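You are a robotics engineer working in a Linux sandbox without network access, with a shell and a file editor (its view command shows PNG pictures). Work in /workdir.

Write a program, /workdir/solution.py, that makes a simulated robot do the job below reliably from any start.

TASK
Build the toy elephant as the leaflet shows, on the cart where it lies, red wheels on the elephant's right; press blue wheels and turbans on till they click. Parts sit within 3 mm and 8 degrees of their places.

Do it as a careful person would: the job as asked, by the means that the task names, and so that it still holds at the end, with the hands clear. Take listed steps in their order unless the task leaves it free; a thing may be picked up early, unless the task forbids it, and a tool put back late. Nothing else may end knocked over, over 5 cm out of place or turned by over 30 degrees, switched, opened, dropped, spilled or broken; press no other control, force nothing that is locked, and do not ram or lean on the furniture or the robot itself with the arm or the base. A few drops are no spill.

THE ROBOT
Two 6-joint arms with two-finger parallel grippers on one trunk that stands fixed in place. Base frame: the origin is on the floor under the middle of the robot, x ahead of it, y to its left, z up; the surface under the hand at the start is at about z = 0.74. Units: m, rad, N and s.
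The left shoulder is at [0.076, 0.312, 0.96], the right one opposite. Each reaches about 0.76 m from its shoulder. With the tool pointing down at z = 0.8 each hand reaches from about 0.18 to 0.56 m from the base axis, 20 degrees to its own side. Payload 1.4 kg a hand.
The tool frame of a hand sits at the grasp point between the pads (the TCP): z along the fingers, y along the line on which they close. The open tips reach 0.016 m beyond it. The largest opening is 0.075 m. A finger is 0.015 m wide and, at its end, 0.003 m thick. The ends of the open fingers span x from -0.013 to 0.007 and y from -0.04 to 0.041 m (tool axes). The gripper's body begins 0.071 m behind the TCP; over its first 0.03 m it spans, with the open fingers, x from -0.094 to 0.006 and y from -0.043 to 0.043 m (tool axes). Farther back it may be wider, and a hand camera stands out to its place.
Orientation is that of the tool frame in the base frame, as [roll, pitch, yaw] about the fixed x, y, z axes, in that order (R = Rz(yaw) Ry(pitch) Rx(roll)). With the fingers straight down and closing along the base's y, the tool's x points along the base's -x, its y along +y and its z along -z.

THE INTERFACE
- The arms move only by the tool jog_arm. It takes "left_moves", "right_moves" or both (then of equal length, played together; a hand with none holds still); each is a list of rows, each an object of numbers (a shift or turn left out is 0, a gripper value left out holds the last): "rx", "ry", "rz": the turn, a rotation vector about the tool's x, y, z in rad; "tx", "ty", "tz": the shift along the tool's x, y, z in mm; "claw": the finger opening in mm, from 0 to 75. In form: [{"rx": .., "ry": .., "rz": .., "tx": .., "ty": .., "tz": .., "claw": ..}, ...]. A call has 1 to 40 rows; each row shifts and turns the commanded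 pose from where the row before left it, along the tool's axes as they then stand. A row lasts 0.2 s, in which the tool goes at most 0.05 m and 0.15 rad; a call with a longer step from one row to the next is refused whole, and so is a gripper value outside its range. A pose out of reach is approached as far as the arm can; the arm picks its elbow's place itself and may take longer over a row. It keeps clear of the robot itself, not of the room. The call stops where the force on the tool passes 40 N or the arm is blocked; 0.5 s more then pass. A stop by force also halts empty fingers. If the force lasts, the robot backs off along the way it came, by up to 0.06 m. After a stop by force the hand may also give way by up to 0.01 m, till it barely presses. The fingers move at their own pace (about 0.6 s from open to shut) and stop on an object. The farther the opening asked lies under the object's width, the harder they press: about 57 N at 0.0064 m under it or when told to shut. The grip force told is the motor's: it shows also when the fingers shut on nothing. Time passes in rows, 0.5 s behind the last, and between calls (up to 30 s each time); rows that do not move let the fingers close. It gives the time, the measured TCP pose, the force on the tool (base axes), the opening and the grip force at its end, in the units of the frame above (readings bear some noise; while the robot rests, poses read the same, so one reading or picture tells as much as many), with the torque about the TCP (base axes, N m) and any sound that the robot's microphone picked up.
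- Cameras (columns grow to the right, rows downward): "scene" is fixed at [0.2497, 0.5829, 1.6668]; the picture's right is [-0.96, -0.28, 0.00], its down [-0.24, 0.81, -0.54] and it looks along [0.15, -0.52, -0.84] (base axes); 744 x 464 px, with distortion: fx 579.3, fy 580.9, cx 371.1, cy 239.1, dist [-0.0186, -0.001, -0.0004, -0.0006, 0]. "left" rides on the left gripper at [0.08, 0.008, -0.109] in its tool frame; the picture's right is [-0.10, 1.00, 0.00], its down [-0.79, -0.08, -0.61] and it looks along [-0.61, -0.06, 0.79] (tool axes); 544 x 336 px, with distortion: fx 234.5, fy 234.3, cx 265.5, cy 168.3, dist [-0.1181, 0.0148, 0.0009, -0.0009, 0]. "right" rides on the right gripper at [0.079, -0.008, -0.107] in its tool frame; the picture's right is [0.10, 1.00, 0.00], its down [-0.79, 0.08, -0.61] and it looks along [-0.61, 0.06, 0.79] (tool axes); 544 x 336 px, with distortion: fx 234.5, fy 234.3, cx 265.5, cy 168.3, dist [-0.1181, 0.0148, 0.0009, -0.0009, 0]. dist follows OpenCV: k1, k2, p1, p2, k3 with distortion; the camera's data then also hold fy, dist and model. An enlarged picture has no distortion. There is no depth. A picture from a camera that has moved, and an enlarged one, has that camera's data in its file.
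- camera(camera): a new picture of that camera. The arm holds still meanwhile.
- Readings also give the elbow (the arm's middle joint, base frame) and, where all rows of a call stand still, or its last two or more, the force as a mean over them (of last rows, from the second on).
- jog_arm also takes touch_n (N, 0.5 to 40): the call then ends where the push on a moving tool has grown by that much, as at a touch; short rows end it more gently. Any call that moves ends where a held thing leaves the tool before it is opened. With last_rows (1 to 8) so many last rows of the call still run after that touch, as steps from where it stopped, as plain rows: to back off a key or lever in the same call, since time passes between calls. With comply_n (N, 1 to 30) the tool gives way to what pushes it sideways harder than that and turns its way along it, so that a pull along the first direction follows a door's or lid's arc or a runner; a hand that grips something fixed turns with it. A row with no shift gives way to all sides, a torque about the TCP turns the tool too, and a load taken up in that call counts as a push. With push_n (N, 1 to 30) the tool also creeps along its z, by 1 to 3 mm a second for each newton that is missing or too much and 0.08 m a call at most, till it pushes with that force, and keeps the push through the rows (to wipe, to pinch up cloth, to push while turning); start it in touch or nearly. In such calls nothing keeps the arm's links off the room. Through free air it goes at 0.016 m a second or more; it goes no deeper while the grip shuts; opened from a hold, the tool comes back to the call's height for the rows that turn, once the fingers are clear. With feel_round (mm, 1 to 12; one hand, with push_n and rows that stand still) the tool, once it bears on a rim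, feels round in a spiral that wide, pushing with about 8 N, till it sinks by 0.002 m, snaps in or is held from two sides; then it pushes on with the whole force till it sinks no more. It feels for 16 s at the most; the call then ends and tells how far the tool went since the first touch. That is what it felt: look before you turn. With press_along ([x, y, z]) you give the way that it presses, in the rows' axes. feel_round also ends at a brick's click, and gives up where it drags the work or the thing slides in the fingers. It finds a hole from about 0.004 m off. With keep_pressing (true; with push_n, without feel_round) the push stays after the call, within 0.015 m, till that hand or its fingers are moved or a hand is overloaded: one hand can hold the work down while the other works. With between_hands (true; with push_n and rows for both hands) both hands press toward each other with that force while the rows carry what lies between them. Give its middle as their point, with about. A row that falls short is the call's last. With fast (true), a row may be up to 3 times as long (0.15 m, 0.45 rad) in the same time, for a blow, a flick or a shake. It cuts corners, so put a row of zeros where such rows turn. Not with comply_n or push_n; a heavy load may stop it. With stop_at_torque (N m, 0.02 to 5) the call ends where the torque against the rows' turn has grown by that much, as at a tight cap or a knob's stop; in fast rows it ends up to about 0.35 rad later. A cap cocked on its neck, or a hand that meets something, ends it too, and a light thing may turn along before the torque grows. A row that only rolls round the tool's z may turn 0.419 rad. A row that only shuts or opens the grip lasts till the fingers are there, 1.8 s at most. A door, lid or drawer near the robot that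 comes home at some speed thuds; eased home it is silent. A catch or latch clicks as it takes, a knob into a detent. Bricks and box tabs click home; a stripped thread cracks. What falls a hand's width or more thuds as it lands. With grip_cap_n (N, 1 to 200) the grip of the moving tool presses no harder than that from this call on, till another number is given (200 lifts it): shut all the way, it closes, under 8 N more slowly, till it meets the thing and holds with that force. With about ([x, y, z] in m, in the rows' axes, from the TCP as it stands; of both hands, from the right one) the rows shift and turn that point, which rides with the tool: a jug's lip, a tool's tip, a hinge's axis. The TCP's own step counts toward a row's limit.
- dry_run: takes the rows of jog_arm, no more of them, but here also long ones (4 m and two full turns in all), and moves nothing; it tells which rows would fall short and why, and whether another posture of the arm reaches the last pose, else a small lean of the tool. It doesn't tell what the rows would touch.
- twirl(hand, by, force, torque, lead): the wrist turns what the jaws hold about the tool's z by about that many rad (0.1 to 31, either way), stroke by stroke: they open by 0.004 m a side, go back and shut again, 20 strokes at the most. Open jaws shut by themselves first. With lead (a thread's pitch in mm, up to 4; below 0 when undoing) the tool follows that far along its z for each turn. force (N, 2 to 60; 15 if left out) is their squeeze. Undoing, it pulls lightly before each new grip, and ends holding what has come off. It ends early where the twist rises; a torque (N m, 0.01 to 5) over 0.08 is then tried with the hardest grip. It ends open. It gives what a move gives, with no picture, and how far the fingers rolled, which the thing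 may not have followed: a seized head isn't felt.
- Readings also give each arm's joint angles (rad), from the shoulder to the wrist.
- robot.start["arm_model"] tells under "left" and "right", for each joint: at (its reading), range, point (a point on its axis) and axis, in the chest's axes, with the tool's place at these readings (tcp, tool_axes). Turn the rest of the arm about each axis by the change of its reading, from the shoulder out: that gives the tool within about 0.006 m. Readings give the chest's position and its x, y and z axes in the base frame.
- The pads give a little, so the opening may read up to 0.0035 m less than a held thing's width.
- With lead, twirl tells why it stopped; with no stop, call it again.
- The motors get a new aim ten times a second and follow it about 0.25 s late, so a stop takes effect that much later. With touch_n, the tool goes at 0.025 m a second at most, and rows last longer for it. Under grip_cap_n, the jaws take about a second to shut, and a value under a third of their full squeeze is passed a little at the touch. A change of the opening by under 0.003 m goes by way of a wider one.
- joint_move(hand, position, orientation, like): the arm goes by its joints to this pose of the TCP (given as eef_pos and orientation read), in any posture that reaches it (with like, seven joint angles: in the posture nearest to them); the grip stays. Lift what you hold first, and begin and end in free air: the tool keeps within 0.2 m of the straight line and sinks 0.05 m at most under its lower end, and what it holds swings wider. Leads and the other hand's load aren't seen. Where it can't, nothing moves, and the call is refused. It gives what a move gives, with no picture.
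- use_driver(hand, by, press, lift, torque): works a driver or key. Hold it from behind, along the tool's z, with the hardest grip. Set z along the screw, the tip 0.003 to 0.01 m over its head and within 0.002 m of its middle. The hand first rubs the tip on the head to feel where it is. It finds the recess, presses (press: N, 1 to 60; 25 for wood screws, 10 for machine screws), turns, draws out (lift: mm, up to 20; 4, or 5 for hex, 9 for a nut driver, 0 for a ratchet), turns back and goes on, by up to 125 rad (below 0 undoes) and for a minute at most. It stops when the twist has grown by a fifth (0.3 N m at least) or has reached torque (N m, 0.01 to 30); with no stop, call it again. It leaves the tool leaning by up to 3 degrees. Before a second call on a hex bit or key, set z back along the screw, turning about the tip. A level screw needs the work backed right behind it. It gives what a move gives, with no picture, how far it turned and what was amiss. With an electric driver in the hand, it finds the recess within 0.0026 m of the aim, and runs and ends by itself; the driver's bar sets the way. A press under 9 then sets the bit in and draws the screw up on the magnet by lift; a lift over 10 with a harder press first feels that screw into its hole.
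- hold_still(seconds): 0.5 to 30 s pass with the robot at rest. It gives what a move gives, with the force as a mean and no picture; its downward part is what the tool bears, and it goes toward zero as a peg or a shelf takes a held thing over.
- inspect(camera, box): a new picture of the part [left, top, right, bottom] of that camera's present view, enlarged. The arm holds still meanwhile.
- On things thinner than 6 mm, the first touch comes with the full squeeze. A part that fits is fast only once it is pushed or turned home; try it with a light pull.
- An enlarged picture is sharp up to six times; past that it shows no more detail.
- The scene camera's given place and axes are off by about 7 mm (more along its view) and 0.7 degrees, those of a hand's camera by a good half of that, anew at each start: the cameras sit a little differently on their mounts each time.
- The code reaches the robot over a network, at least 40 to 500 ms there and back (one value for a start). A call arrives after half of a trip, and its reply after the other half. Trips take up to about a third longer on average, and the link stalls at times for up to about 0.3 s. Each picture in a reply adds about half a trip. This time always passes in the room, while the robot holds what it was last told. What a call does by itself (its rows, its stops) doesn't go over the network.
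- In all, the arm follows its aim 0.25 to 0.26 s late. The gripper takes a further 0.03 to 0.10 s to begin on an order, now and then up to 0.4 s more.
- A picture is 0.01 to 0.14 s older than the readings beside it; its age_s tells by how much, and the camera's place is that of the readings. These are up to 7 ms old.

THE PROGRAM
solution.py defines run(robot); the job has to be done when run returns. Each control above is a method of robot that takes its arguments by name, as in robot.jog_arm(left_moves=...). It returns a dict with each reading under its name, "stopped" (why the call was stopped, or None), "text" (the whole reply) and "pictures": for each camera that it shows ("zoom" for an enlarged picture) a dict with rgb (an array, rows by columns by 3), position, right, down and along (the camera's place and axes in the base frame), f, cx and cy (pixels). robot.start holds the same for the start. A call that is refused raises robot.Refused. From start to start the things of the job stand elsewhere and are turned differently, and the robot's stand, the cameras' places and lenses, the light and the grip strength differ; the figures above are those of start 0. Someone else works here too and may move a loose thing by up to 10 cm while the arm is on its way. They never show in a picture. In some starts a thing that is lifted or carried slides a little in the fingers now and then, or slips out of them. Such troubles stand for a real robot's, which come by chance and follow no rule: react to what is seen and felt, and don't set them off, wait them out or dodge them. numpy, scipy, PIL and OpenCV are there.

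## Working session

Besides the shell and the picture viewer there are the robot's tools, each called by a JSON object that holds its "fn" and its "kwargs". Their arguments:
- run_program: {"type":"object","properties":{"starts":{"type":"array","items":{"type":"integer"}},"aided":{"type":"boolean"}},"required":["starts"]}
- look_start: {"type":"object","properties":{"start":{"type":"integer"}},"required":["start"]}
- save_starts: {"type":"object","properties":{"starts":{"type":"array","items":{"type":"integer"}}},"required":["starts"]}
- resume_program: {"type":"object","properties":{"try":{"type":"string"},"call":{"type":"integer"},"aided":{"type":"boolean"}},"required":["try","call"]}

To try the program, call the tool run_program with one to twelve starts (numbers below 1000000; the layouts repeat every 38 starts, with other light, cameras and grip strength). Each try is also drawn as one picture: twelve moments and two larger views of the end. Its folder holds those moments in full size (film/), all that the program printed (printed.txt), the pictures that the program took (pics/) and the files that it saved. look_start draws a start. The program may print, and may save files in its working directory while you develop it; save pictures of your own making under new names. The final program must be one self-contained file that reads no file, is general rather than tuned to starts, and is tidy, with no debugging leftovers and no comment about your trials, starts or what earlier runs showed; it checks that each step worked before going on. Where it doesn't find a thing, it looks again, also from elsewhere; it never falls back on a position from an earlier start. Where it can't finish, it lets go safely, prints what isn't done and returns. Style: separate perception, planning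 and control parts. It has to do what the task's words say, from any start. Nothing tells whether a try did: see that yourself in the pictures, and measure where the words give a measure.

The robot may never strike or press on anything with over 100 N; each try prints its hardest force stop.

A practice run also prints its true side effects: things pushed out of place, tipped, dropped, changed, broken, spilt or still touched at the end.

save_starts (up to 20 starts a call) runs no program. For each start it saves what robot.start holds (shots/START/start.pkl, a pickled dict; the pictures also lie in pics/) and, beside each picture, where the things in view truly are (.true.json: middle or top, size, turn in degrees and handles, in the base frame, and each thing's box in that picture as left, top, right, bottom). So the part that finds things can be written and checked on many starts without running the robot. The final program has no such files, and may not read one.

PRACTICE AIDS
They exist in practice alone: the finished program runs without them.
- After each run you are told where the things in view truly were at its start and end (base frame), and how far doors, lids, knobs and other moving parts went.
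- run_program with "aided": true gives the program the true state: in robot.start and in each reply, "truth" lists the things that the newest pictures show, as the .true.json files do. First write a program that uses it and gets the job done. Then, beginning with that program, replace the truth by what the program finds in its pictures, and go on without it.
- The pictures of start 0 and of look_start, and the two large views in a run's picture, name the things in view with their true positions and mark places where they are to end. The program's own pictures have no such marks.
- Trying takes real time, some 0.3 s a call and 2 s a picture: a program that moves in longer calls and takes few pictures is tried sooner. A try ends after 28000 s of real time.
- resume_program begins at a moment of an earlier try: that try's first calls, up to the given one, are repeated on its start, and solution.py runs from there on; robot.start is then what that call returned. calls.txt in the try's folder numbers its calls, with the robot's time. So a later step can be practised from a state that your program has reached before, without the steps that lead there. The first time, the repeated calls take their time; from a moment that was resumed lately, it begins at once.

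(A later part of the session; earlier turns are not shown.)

```bash
cd /workdir && wc -l src/* && ls dev runs | head -150
```

```text
   183 src/a_geometry.py
   219 src/b_solids.py
   237 src/c_shapes.py
   280 src/d_vision.py
   228 src/e_belief.py
   315 src/f_world.py
   477 src/g_plan.py
   137 src/h_control.py
   140 src/i_lookout.py
   275 src/j_fitter.py
   137 src/k_builder.py
  2628 total
dev:
ba.py
ba0.py
build.py
c_shapes.tpl
calls.py
ed.py
fake.py
hooks.py
leaf.py
leaflets.pkl
load.py
log.py
mont.py
moves.py
off.py
pix.py
plot.py
rect.py
sh.py
shape.json
shp.py
simple_arm.py
snap.py
state.py
t1.py
t10.py
t11.py
t12.py
t13.py
t14.py
t15.py
t16.py
t17.py
t18.py
t19.py
t2.py
t20.py
t21.py
t22.py
t23.py
t24.py
t25.py
t26.py
t27.py
t28.py
t29.py
t3.py
t30.py
t31.py
t32.py
t33.py
t34.py
t35.py
t36.py
t37.py
t38.py
t39.py
t4.py
t40.py
t41.py
t5.py
t6.py
t7.py
t8.py
t9.py
tr.sh
trk.py

runs:
022_start0
022_start10
022_start17
022_start2
022_start4
022_start5
022_start8
022_start9
023_start1
023_start11
023_start12
023_start13
023_start14
023_start15
023_start16
023_start18
023_start3
023_start6
023_start7
023_start8
```

```bash
cd /workdir && cat src/h_control.py
```

```text
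# ======================================================================
# Control: the soft arms, moved by the belief
# ======================================================================

class Setback(Exception):
    """A step went wrong, and may be tried again."""


class Arm:
    """Turns joint targets into rows. Rows only shift the motors' aim, so that aim is tracked here.

    The aim leads the joints by their sag, by their friction, and by what they give under a wanted force.
    """

    STIFFNESS = np.array([80, 80, 80, 10, 10, 10]) * 1e3
    FRICTION, LOAD_FRICTION = np.array([0.15, 0.11, 0.15, 0.22, 0.26, 0.24]) * DEG, 0.027 * DEG
    REVERSAL, MOST_SAG = 0.25 * DEG, 3 * DEG

    def __init__(self, hand, reply):
        self.hand, self.kinematics = hand, hand.kinematics
        self.sense, self.give = np.zeros(6), np.zeros(6)
        self.read(reply)
        self.restart()

    def read(self, reply):
        self.q = self.latest = self.kinematics.inverse(tool_reading(reply, self.hand.name))
        self.urge = np.zeros(6)
        self.hand.read(self.q, self.sense, 1000 * reply[self.hand.name + "_gripper_width"])

    def restart(self):
        """Takes the aim from where the arm is, when rows were cut short."""
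        self.aim, self.expected, self.sag = self.kinematics.forward(self.q + self.give), self.q, np.zeros(6)

    def learn(self, gain, blocked=None):
        """Puts the miss of the last move down to sag, except along a direction that may be blocked."""
        miss = gain * (self.q - self.expected)
        if blocked is not None:
            J = self.kinematics.jacobian(self.q)
            miss = miss - np.linalg.solve(J, np.r_[blocked * (blocked @ J[:3] @ miss), 0, 0, 0])
        sag = np.clip(self.sag - miss, -self.MOST_SAG, self.MOST_SAG)
        self.expected, self.sag = self.expected + self.sag - sag, sag

    def rows(self, targets, force=(0, 0, 0)):
        """Rows through these joint targets, while the tool's push changes evenly to `force`."""
        gives = np.linspace(self.give, force @ self.kinematics.jacobian(targets[-1])[:3] / self.STIFFNESS, len(targets) + 1)
        friction = self.FRICTION + self.LOAD_FRICTION * np.abs(self.kinematics.gravity(targets[-1]))
        rows = []
        for q, self.give in zip(targets, gives[1:]):
            self.sense, self.urge = np.clip([self.sense, self.urge] + (q - self.latest) / self.REVERSAL, -1, 1)
            self.expected = self.latest = q
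            aim = self.kinematics.forward(self.kinematics.limited(q + self.sag + friction * self.urge + self.give, 0))
            start, step = self.aim, gap(aim, self.aim)
            count = int(max(norm(step[:3]) / 45, norm(step[3:]) / 0.14)) + 1
            for share in np.arange(1, count + 1) / count:
                local = inv(self.aim) @ nudged(start, share * step)
                shift, spin = local[:3, 3].round(1), rotvec(local[:3, :3])
                self.aim = self.aim @ pose(shift, rot(spin))
                rows.append(dict(zip(("tx", "ty", "tz", "rx", "ry", "rz"), map(float, (*shift, *spin)))))
        return rows


class Drive:
    """Moves the hands to true poses, and listens for clicks."""

    def __init__(self, robot, world):
        self.robot, self.reply, self.clicks = robot, robot.start, 0
        self.arms = {hand: Arm(hand, robot.start) for hand in world.hands.values()}

    def play(self, moves, **options):
        """Plays {hand: rows} together."""
        length = max(map(len, moves.values()))
        for first in range(0, length, 40):
            rows = {hand.name + "_moves": (rows + [{}] * (length - len(rows)))[first:first + 40]
                    for hand, rows in moves.items()}
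            try:
                reply = self.reply = self.robot.jog_arm(**rows, **options)
            except self.robot.Refused as refusal:
                reply = dict(self.reply, heard=None, stopped=f"a move was refused ({refusal})")
            self.clicks += any(sound in str(reply.get("heard")) for sound in ("click", "snap"))
            for arm in self.arms.values():
                arm.read(reply)
            if reply["stopped"] or "out of reach" in reply["text"]:
                for hand in moves:
                    self.arms[hand].restart()
                raise Setback(reply["stopped"] or "the arm fell short")

    def move(self, hand, targets, force=(0, 0, 0)):
        self.play({hand: self.arms[hand].rows(targets, force)})

    def run(self, hand, path):
        """Runs along joint angles through free air, slowly at both ends."""
        arm = self.arms[hand]
        corners = np.array([arm.expected, *path])
        marks = np.cumsum([0] + [arm.kinematics.sweep(a, b) + 1e-6 for a, b in zip(corners, corners[1:])])
        stops = [0]
        while stops[-1] < marks[-1]:
            stops.append(stops[-1] + min(6 + 0.5 * stops[-1], 4 + 0.3 * (marks[-1] - stops[-1]), 30 if hand.held else 45))
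        self.move(hand, np.column_stack([np.interp(stops[1:], marks, angles) for angles in corners.T]))
        arm.learn(0.5)

    def slide(self, hand, start, end, pace=5):
        """Moves along a straight line, by `pace` in each row."""
        step = gap(end, start)
        shares = evenly(0, 1, pace / (norm(step[:3]) + 60 * norm(step[3:]) + 1e-6))[1:]
        self.move(hand, [hand.exact_joints(nudged(start, share * step)) for share in shares])

    def settle(self, hand, T, tolerance, point=(0, 0, 7), loose=(0, 0, 0)):
        """Goes to a pose in free air till a point of the tool is within tolerance, or thrice that along `loose`.

        Every move scatters a little, so the tolerance grows from one try to the next.
        """
        arm = self.arms[hand]
        sag = arm.sag
        for attempt in range(10):
            miss = apply(T, point) - apply(hand.pose, point)
            if norm(miss) > (4 + 14 * 0.7 ** attempt if attempt else 80):
                arm.sag = sag
                raise Setback("the hand doesn't get to its pose")
            close = norm(miss - np.multiply(loose, miss @ loose) * 2 / 3) < (1 + 0.2 * attempt) * tolerance
            if close and norm(gap(T, hand.pose)[3:]) < DEG:
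                return
            self.slide(hand, hand.pose, T)
            arm.learn(0.3)

    def push(self, pushes, rows=3):
        """Holds each hand at a pose while it pushes with a force: {hand: (pose, force)}."""
        self.play({hand: self.arms[hand].rows([hand.exact_joints(T)] * rows, force) for hand, (T, force) in pushes.items()})

    def relax(self, *hands):
        """Lets the hands rest where they are, pushing on nothing."""
        rows = 2 + int(max(np.abs(self.arms[hand].give).max() for hand in hands) / 0.03)
        self.push({hand: (hand.pose, (0, 0, 0)) for hand in hands}, rows)

    def grip(self, hand, opening, force=200):
        self.play({hand: [{"claw": float(np.clip(opening, 0, 75))}, {}]}, grip_cap_n=force)
```

```bash
cd /workdir && cat src/g_plan.py
```

```text
# ======================================================================
# Planning: clearance, grips, regrasps, viewpoints and paths
# ======================================================================

JOINT_MARGIN, WIDE = 0.05, 150
REGRASP_COST, CLEARING_COST = 3.0, 5.0
PAD_POINTS = ((0, 7, 0), (0, 10.5, 0.25), (0, 13, 0.75), (-6, 7, 0.3))


def body_points(body):
    return np.vstack([apply(T, hull.samples) for shape, T in body for hull in shape])


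def body_gaps(body, points, reach):
    """Each point's distance from a body of hulls, or `reach` if it is farther."""
    gaps = np.full(len(points), float(reach))
    hulls = [(hull, T) for shape, T in body for hull in shape]
    centres = np.array([T[:3, :3] @ hull.centre + T[:3, 3] for hull, T in hulls])
    limits = (np.array([hull.radius for hull, _ in hulls]) + reach) ** 2 - dot(centres, centres)
    for (hull, T), near in zip(hulls, dot(points, points) - 2 * centres @ points.T < limits[:, None]):
        i = np.flatnonzero(near)
        if len(i):
            gaps[i] = np.minimum(gaps[i], hull.distance((points[i] - T[:3, 3]) @ T[:3, :3]) - hull.padding)
    return gaps


class Clutter:
    """What a hand has to keep clear of. Loose parts count apart, since they could be moved away.

    `helping` is the stance that the other hand will have meanwhile, if any.
    """

    def __init__(self, world, without=(), helping=None):
        without = [kin for part in without for kin in world.family(part)]
        things = [thing for thing in world.things() if thing not in without]
        clouds = [apply(thing.pose, thing.points) for thing in things]
        self.things, self.points = things, np.vstack(clouds)
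        self.owners = np.repeat(np.arange(len(things)), [len(cloud) for cloud in clouds])
        self.loose = np.array([world.lies_loose(thing) for thing in things])[self.owners]
        self.to_bench, self.to_leaflet = inv(world.bench.pose), inv(world.leaflet.pose)
        self.busy = helping and helping.hand
        self.rival = helping and body_points(helping.hand.body(helping.tool, helping.opening))
        cells, self.cell_of = np.unique(np.round(self.points / 20) @ [1, 1e3, 1e6], return_index=True, return_inverse=True)[1:]
        self.cells = 20 * np.round(self.points[cells] / 20)

    def room(self, body, reach):
        """The body's distance from the table, the leaflet, the neighbours' things and the robot itself."""
        points = body_points(body)
        local = apply(self.to_bench, points)
        zones = [zone.distance(local).min() for zone in NEIGHBOURS]
        zones.append(LEAFLET_STAND.distance(apply(self.to_leaflet, points)).min() - LEAFLET_STAND.padding)
        if self.busy:
            zones.append(body_gaps(body, self.rival, reach + 25).min() - 25)
        paddings = np.concatenate([np.full(len(hull.samples), hull.padding) for shape, _ in body for hull in shape])
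        outer = np.concatenate([np.full(len(hull.samples), shape is not LINKS[0]) for shape, _ in body for hull in shape])
        both = np.vstack([points[outer], apply(body.misread, points[outer])])
        zones += [zone.distance(both[both[:, 0] < 220]).min(initial=reach) for zone in TRUNK]
        return min(reach, (local[:, 2] - paddings).min(), *zones)

    def near(self, body, reach):
        """Indices and distances of the points that may lie within reach of the body."""
        i = np.flatnonzero((body_gaps(body, self.cells, reach + 18) < reach + 18)[self.cell_of])
        return i, body_gaps(body, self.points[i], reach)

    def gap(self, body, reach):
        return self.near(body, reach)[1].min(initial=self.room(body, reach))

    def judge(self, body):
        """The cost of the body's nearness to things, and the loose parts that are in its way."""
        i, gaps = self.near(body, 6)
        blocking = np.unique(self.owners[i[self.loose[i] & (gaps < 2.5)]])
        least = gaps[~np.isin(self.owners[i], blocking)].min(initial=self.room(body, 6))
        return np.inf if least < 0.8 else 2 * (1 - least / 6) ** 2, {self.things[k] for k in blocking}


class Grip:
    """The tool's pose in a part's frame, with the width that the fingers close on."""

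    def __init__(self, T, width, cost=0.0):
        self.T, self.width, self.cost = T, width, cost


@cache
def grips(kind):
    """All ways to hold a kind of part, short of those that follow from its symmetry."""
    found = []
    for point, closing, width, cost in kind.pinches:
        on_axis = kind.round and not np.any(point[:2])
        angles = np.arange(0, 360, 5 if kind is WHEEL else 10) * DEG
        for flip, angle, (x, z, weakness) in product((1,) if on_axis else (1, -1), angles, PAD_POINTS):
            T = pose(point, pointing(flip * closing) @ rz(angle) @ rx(np.pi / 2)) @ pose((-x, 0, -z))
            body = [(shape, T @ pose(side * (width / 2 + 1) * Y)) for side, shape in FINGERS.items()]
            if body_gaps([*body, (PALM, T)], kind.points, 2).min() > 0.5:
                found.append(Grip(T, width, cost + weakness))
    return found


def strain(hand, tools):
    """The cost of holding the tool at each of these poses: near a joint's limit, or leaning."""
    margin = hand.margin(tools)
    lean = np.arccos(np.clip(-tools[..., 2, 2], -1, 1))
    cost = 1.5 * np.clip(1 - margin / 0.3, 0, 1) ** 2 + 0.8 * lean ** 2 + tools[..., 2, 1] ** 2
    return np.where(margin < JOINT_MARGIN, np.inf, cost)


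class Stance:
    """A hand at a part's place. `lead_in` leads from there to where the hand waits with the part, and
    `lead_out` to where it waits without it; the fingers are `opening` apart on the way.
    The hand is `askew` if its fingers have to turn the part as they close."""

    def __init__(self, cost, hand=None, grip=None, tool=None, opening=0, lead_in=None, lead_out=None, blockers=()):
        self.cost, self.hand, self.grip, self.tool, self.opening = cost, hand, grip, tool, opening
        self.lead_in, self.lead_out, self.blockers, self.askew = lead_in, lead_out, blockers, False

    def tools(self):
        return [self.tool, shifted(self.tool, self.lead_in), shifted(self.tool, self.lead_out)]


class Place:
    """A pose at which a part may be taken or left; a site of the toy if `site` is given."""

    def __init__(self, kind, T, clutter, site=None):
        self.kind, self.clutter, self.site, self.stances = kind, clutter, site, {}
        self.T = T if site is None else T @ pose(-site.short * site.way)
        self.lead_in = 25 * Z if site is None else (site.short - site.depth - 12) * T[:3, :3] @ site.way
        self.variants, self.extras = self.T @ kind.symmetries, np.zeros(len(kind.symmetries))

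    def let_yield(self):
        """Also allows the poses into which closing fingers would turn a flat part that lies here."""
        if not self.kind.round:
            racked = self.kind is EARS and self.T[2, 2] > 0.9
            axis, pivot, step = (self.T[:3, 0], 40 * Z, 6) if racked else (Z, self.kind.centre, 11)
            counts = np.arange(-3, 4)
            self.extras = np.repeat(1.5 * np.abs(counts), len(self.variants))
            self.variants = np.vstack([turn(n * step * DEG * axis, apply(self.T, pivot)) @ self.variants for n in counts])
        return self

    def options(self, hand, held):
        """For each of these grips' poses and each variant of the part's pose: the tool's pose and its least cost."""
        tools = self.variants @ held[:, None]
        costs = np.full(tools.shape[:2], np.inf)
        heights = self.clutter.to_bench[2] @ tools
        above = (heights[..., :3] @ HAND_EXTREMES.T).min(-1) + heights[..., 3] > 0.8
        if hand is not self.clutter.busy:
            costs[above] = np.maximum(strain(hand, tools[above]), strain(hand, shifted(tools[above], self.lead_in)))
        return tools, costs + self.extras

    def stance(self, hand, grip):
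        if (hand, grip) in self.stances:
            return self.stances[hand, grip]
        (tools,), (costs,) = self.options(hand, grip.T[None])
        best, fruitless = Stance(np.inf), 0
        for i in np.argsort(costs):
            if costs[i] + 0.15 * (1 + fruitless) >= best.cost:
                break
            stance = self.examine(hand, grip, tools[i], costs[i], best.cost)
            stance.askew = self.extras[i] > 0
            best, fruitless = (stance, 0) if stance.cost < best.cost else (best, fruitless + 1)
        self.stances[hand, grip] = best
        return best

    def examine(self, hand, grip, tool, least, most=np.inf):
        """The best stance with the tool at this pose, if it can cost less than `most`."""
        best = Stance(np.inf)
        if self.clutter.judge(hand.body(tool, grip.width + 5))[0] + least >= most:
            return best
        for spare, narrowness in ((18, 0), (32, 0.1), (10, 0.2), (5, 0.4)):
            opening, cost = min(grip.width + spare, 75), least + narrowness * (1 if self.site else 3)
            if cost >= min(most, best.cost):
                break
            nearness, blockers = self.clutter.judge(hand.body(tool, opening))
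            if cost + nearness + CLEARING_COST * len(blockers) >= min(most, best.cost):
                continue
            upward = unit(Z - tool[:3, 1] * tool[2, 1] - 0.01 * tool[:3, 2])
            for way in (upward, -tool[:3, 2]):
                lead_out = self.way_out(hand, tool, opening, way)
                if lead_out is None:
                    continue
                passed = [self.clutter.judge(hand.body(shifted(tool, share * lead), opening))
                          for lead in (self.lead_in, lead_out) for share in (0.4, 1)]
                crowd = blockers.union(*(others for _, others in passed))
                total = cost + max(nearness, *(c for c, _ in passed)) + CLEARING_COST * len(crowd)
                if total < best.cost:
                    best = Stance(total, hand, grip, tool, opening, self.lead_in, lead_out, crowd)
                if total < cost + nearness + 0.3:
                    break
        return best

    def intruders(self):
        """The loose parts that lie in the way of the part itself as it goes in."""
        poses = [shifted(self.T, share * self.lead_in) for share in evenly(-0.2, 1, 15 / norm(self.lead_in))]
        poses += [shifted(poses[-1], height * Z) for height in (20, 40)]
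        return set().union(*(self.clutter.judge(Body([(self.kind.hulls, T)]))[1] for T in poses))

    def way_out(self, hand, tool, opening, way):
        """The shift along this way that takes the open hand clear of the part, or None."""
        own = apply(self.T, self.kind.points)
        length = np.clip(((own - apply(tool, 16 * Z)) @ way).max() + 14, 25, 60)
        for _ in range(3):
            if hand.margin(shifted(tool, length * way)) > 0.02:
                clear = all(body_gaps(hand.body(shifted(tool, d * way), opening)[:3], own, 2).min() > 1
                            for d in evenly(0, length, 12))
                return length * way if clear else None
            length -= 4
        return None


class Transfer:
    """The next carry of a part: how to take it, and how and where to leave it."""

    def __init__(self, part, cost, take, leave, place):
        self.part, self.cost, self.take, self.leave, self.place = part, cost, take, leave, place
        self.blockers = [*take.blockers, *leave.blockers]


class Passage:
    """A hand's way through free air to a goal. It keeps `room` from everything, and less only near its ends."""

    def __init__(self, hand, opening, clutter, goal, room):
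        self.hand, self.opening, self.clutter, self.room = hand, opening, clutter, room
        self.sweep, self.ends = hand.kinematics.sweep, [hand.joints(hand.pose), hand.joints(goal)]
        self.end_rooms = [self.clearance(q) - 1 for q in self.ends]

    def clearance(self, q):
        return self.clutter.gap(self.hand.body(self.hand.tool_at(q), self.opening, laden=True), 35)

    def needed(self, q):
        return min(self.room, *(room + self.room * max(self.sweep(q, end) - 20, 0) / 80
                                for end, room in zip(self.ends, self.end_rooms)))

    def passable(self, a, b):
        share, length = 0.0, self.sweep(a, b) + 1e-6
        while share < 1:
            q = a + share * (b - a)
            room = self.clearance(q)
            if room < self.needed(q):
                return False
            share += max(0.8 * room, 5) / length
        return True

    def corners(self, retreat):
        """The joint angles to pass between the ends, or None if there is no way, not even by the pose `retreat`."""
        hand = self.hand
        if self.passable(*self.ends):
            return []
        detours = [shifted(hand.tool_at(q), shift) for q in np.linspace(*self.ends, 3)
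                   for shift in product((0, -90, 50), (0, 90, -90), (25, 60, 110, 170, 240))]
        nodes = hand.kinematics.limited(hand.joints(np.array([retreat, *detours])), JOINT_MARGIN)
        nodes = self.ends + [q for q in nodes if self.clearance(q) >= self.needed(q)]
        lengths, checked = np.array([[self.sweep(a, b) + 10 if i < j else 0 for j, b in enumerate(nodes)]
                                     for i, a in enumerate(nodes)]), set()
        while True:
            onward, route = dijkstra(lengths, directed=False, indices=1, return_predecessors=True)[1], [0]
            if onward[0] < 0:
                return None
            while route[-1] != 1:
                route.append(onward[route[-1]])
            for i, j in zip(route, route[1:]):
                if (i, j) not in checked and not self.passable(nodes[i], nodes[j]):
                    lengths[i, j] = lengths[j, i] = 0
                    break
                checked.add((i, j))
            else:
                return [nodes[i] for i in route[1:-1]]


class Planner:
    def __init__(self, world):
        self.world = world

    def free_room(self, clutter, height):
        """A map of the spare area in cells of 4 mm: the distance from all things and from the lanes to the axles."""
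        x, y = np.meshgrid(*(np.arange(low, high + 1, 4) for low, high in SPARE_AREA.T))
        free = np.pad(np.ones(np.subtract(x.shape, 2), np.uint8), 1)
        cells = np.round((apply(clutter.to_bench, clutter.points)[:, :2] - SPARE_AREA[0]) / 4).astype(int)
        free[tuple(np.clip(cells[:, ::-1], 0, np.subtract(x.shape, 1)).T)] = 0
        floor = apply(clutter.to_leaflet @ self.world.bench.pose, np.c_[x.ravel(), y.ravel(), np.ones(x.size)])
        free[LEAFLET_STAND.distance(floor).reshape(x.shape) < 15] = 0
        if not all(self.world.part_at(site) for site in SITES if site.kind is WHEEL):
            free[(np.abs(x) < 135) & (np.abs(y - 20) < 120 + height)] = 0
        return 4 * cv2.distanceTransform(free, cv2.DIST_L2, 5)

    def spare_places(self, part, clutter, rests, least=0):
        """Free places on the table, `least` or more from the part: near it, near either arm, and where both reach."""
        bench, kind, places = self.world.bench.pose, part.kind, []
        grid = np.array(list(product(*(np.arange(low, high, 14) for low, high in SPARE_AREA.T), [0])), float)
        spots = apply(bench, grid)
        away = [np.abs(np.linalg.norm(spots[:, :2] - hand.kinematics.base[:2], axis=1) - 340)
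                for hand in self.world.hands.values()]
        near = np.linalg.norm((spots - part.centre)[:, :2], axis=1)
        aims = np.array([*away, np.max(away, 0), np.max(away, 0) + 0.5 * near, np.min(away, 0) + near])
        aims += 3 * np.clip(270 - spots[:, 0], 0, None)
        for rest, period in rests:
            points = apply(rest, kind.points)
            height, footprint = points[:, 2].max(), 8 * np.unique(np.round(points[:, :2] / 8), axis=0)
            free = self.free_room(clutter, height)
            for yaw in np.arange(0, period - 0.01, 30 * DEG):
                room = lookup(free, (grid[:, None, :2] + footprint @ rz(yaw)[:2, :2].T - SPARE_AREA[0]) / 4).min(1)
                cramped = np.where((room > 14) & (near >= least), np.clip(35 + 0.4 * height - room, 0, None), np.inf)
                chosen = np.unique(np.argmin(aims + 5 * cramped, 1))
                places += [Place(kind, pose(spots[i], rz(yaw)) @ rest, clutter) for i in chosen if np.isfinite(cramped[i])]
        return places

    def next_carry(self, site, backing, shun=()):
        """The next carry toward filling a site: of a part that belongs there, or of one that lies in the way."""
        world, kind, goal = self.world, site.kind, self.world.goal(site)
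        spare = [part for part in world.parts if part.kind is kind and part.known and part.site is None]
        awry = [part for part in spare if norm(part.centre - apply(goal, kind.centre)) < kind.radius]
        blockers = [*Place(kind, goal, Clutter(world, awry), site).intruders(), *(backing.blockers if backing else ())]
        helping = backing if site.clicks else None
        options = [] if blockers else [self.transfer(part, site, shun, helping) for part in awry or spare]
        for _ in range(4):
            options += [self.clearing(part) for part in blockers]
            best = min(filter(None, options), key=lambda transfer: transfer.cost, default=None)
            if best is None or not best.blockers:
                return best
            options, blockers = [], best.blockers
        return None

    def amend(self, transfer):
        """The stance at a carry's end for the part as it sits in the hand, or None."""
        part, planned, place = transfer.part, transfer.leave, transfer.place
        hand, grip = planned.hand, Grip(inv(part.T), planned.grip.width)
        tool = part.kind.nearest(place.T, planned.tool @ part.T) @ grip.T
        if norm(gap(tool, planned.tool) * [1, 1, 1, 30, 30, 30]) < 2.5:
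            return Stance(planned.cost, hand, grip, tool, planned.opening, planned.lead_in, planned.lead_out)
        stance = place.stance(hand, grip)
        return stance if stance.hand and not stance.blockers else None

    def refuge(self, hand, width):
        """A carry that sets the part in a hand down somewhere free, or None."""
        world, part = self.world, hand.held
        clutter, grip = Clutter(world, [part]), Grip(inv(part.T), width)
        places = self.racks(part, clutter) + self.spare_places(part, clutter, part.kind.rests)
        rated = [(place.options(hand, grip.T[None])[1].min() + (place.T[2, :3] @ part.kind.rests[0][0][2, :3] < 0.9), place)
                 for place in places]
        for cost, place in sorted(rated, key=lambda item: item[0])[:40]:
            stance = place.stance(hand, grip)
            if stance.cost < cost + 2.5:
                return Transfer(part, stance.cost, stance, stance, place)
        return None

    def racks(self, part, clutter):
        return [Place(part.kind, self.world.bench.pose @ T, clutter) for T in self.world.free_racks(part.kind)]

    def transfer(self, part, site, shun=(), helping=None):
        """The first carry of the cheapest way to bring a part to a site, or None."""
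        world, kind, clutter = self.world, part.kind, Clutter(self.world, [part])
        ends = [Place(kind, part.pose, clutter).let_yield(), Place(kind, world.goal(site), Clutter(world, [part], helping), site)]
        racks, best = self.racks(part, clutter), self.cheapest(part, ends, shun)
        for rests, bearable in ((kind.rests[:1], 1.5 + REGRASP_COST), (kind.rests, 30)):
            if best is None or best.cost - CLEARING_COST * len(best.blockers) > bearable:
                best = self.cheapest(part, ends + racks + self.spare_places(part, clutter, rests), shun) or best
        return best

    def clearing(self, part):
        """A carry that takes a part out of the way, or None."""
        clutter = Clutter(self.world, [part])
        spares = self.spare_places(part, clutter, [part.kind.rest_like(part.pose)], 60)
        here = Place(part.kind, part.pose, clutter).let_yield()
        return self.cheapest(part, [here, *spares], (), len(spares)) if spares else None

    def cheapest(self, part, places, shun, goals=1):
        """A lazy shortest path of carries from the first place to one of the next `goals` places."""
        hands, ways = list(self.world.hands.values()), grips(part.kind)
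        holds = list(product(hands, ways))
        held = np.array([grip.T for grip in ways])
        costs = np.array([np.concatenate([place.options(hand, held)[1].min(1) for hand in hands]) for place in places])
        tolls = np.array([REGRASP_COST + grip.cost + sum(
            hand is stance.hand and norm(gap(grip.T, stance.grip.T) * [1, 1, 1, 30, 30, 30]) < 12 for stance in shun)
            for hand, grip in holds])
        best, slack = None, 0.2
        for _ in range(400):
            chain, total = self.shortest(costs, tolls, goals)
            if chain is None or (best and best.cost + REGRASP_COST < total + slack):
                break
            stances = [places[place].stance(*holds[hold]) for place, hold in chain]
            for stance, link in zip(stances, chain):
                total, costs[link] = total + stance.cost - costs[link], stance.cost
            if total - REGRASP_COST < (best.cost if best else np.inf):
                best = Transfer(part, total - REGRASP_COST, stances[0], stances[1], places[chain[1][0]])
            slack += 0.02 if best else 0
        return best

    @staticmethod
    def shortest(costs, tolls, goals):
        """The (place, hold) pairs along the cheapest chain of up to four carries, and its cost."""
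        reached, chains = np.r_[0, np.full(len(costs) - 1, np.inf)], {0: []}
        fresh = np.array([0])
        for _ in range(4):
            taking = reached[fresh, None] + costs[fresh]
            leaving = taking.min(0) + tolls + costs
            sources, holds, totals = fresh[taking.argmin(0)], leaving.argmin(1), leaving.min(1)
            fresh = np.flatnonzero(totals < reached)
            chains.update({i: chains[sources[holds[i]]] + [(sources[holds[i]], holds[i]), (i, holds[i])] for i in fresh})
            reached = np.minimum(reached, totals)
            if not len(fresh) or reached[1:1 + goals].min() < reached[fresh].min() + REGRASP_COST:
                break
        goal = 1 + int(reached[1:1 + goals].argmin())
        return chains.get(goal), reached[goal]

    def backing(self, site):
        """A stance with the left hand's shut fingertips on the middle of the red wheel of an axle that is home."""
        hand, T, best = self.world.hands["left"], self.world.goal(site), Stance(np.inf)
        clutter = Clutter(self.world, [self.world.part_at(site)])
        fingers = np.vstack([hull.corners for shape in FINGERS.values() for hull in shape[:1]])
        touches = []
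        for slant, roll in product(np.array([32, 40, 48]) * DEG, np.arange(0, 360, 15) * DEG):
            R = ry(np.pi / 2 - slant) @ rz(roll)
            corners = fingers @ R.T
            if fingers[corners[:, 2].argmax(), 2] > 13:
                touches.append(pose(-6.5 * Z - corners[corners[:, 2] > corners[:, 2].max() - 0.3].mean(0), R))
        tools = ((T @ AXLE.symmetries) @ np.array(touches)[:, None]).reshape(-1, 4, 4)
        costs = strain(hand, tools) + 3 * np.abs(tools[:, :3, 0] @ T[:3, 2])
        lead = -(site.short + 12) * T[:3, 2]
        for i in np.argsort(costs)[:150]:
            if costs[i] < best.cost:
                verdicts = [clutter.judge(hand.body(shifted(tools[i], shift), 0)) for shift in (0 * lead, lead)]
                blockers = verdicts[0][1] | verdicts[1][1]
                cost = costs[i] + verdicts[0][0] + verdicts[1][0] + CLEARING_COST * len(blockers)
                if cost < best.cost:
                    best = Stance(cost, hand, Grip(inv(T) @ tools[i], 0), tools[i], 0, lead, lead, blockers)
        return best if best.hand else None

    def viewpoint(self, hand, point, elevation, distance, across=None, beside=None, skip=0, bulk=18):
        """A tool pose from which the hand's camera sees a point, if possible at right angles to `across`.

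        It keeps clear of the other hand's stance `beside`, and passes over the `skip` best directions.
        What lies within `bulk` of the point doesn't count as hiding it.
        """
        world, other, tools, costs = self.world, self.world.other(hand), [], []
        screens = [(frame.shape, frame.pose) for frame in (*world.things(), *world.screens, other, *other.fingers, *other.links)]
        for azimuth, raised in product(np.arange(0, 360, 20) * DEG, (0, 15, -15)):
            out = rz(azimuth) @ ry(-(elevation + raised) * DEG) @ X
            if Stage(None, pose(point + distance * out), screens).depths(-out[None])[0] < distance - bulk:
                continue
            cost = abs(raised) / 30 + (0 if across is None else 3 * (out @ across) ** 2)
            for farther, roll, nod in product((0, 60, 140), np.arange(0, 360, 45) * DEG, (-21, -8, 6)):
                tools.append(pose(point + (distance + farther) * out, tool_axes(-out, Z + 0.01 * X) @ rz(roll) @ rx(nod * DEG)))
                costs.append(cost + farther / 150 + abs(nod + (21 if bulk < WIDE else 8)) / 80)
        tools = np.reshape(tools, (-1, 4, 4)) @ inv(hand.camera.T)
        costs = np.array(costs) + 0.3 * strain(hand, tools)
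        clutter, passed = Clutter(world, [hand.held]), []
        rival = np.vstack([body_points(other.body(T, other.opening, laden=True))
                           for T in (other.pose, *(beside.tools() if beside else ()))])
        for i in np.argsort(costs)[:np.isfinite(costs).sum()][:600]:
            sight, body = unit(point - apply(tools[i], hand.camera.T[:3, 3])), hand.body(tools[i], hand.opening)
            if any(sight @ earlier > 0.85 for earlier in passed):
                continue
            if clutter.gap(body, 25) >= 25 and body_gaps(body, rival, 55).min() >= 55:
                if len(passed) == skip:
                    return tools[i]
                passed.append(sight)
        return None

    def path(self, hand, goal, opening):
        """Joint angles that lead from where a hand is, clear of everything, to a tool pose; or None."""
        other = self.world.other(hand)
        clutter = Clutter(self.world, [hand.held], Stance(0, other, None, other.pose, other.opening))
        for room in (20, 9):
            corners = Passage(hand, opening, clutter, goal, room).corners(self.rest_pose(hand))
            if corners is not None:
                return [*corners, hand.exact_joints(goal)]
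        return None

    def nears_other(self, hand, tools, opening, least):
        other = self.world.other(hand)
        rival = body_points(other.body(other.pose, other.opening, laden=True))
        return any(body_gaps(hand.body(T, opening, laden=True), rival, least).min() < least for T in tools)

    @staticmethod
    def rest_pose(hand):
        """High and out to the side, clear of the work and of the other arm."""
        outward = rz(SIDE[hand.name] * 55 * DEG) @ X
        return pose(hand.kinematics.base + 270 * outward + 60 * Z, tool_axes(0.3 * outward - Z, -outward))
```

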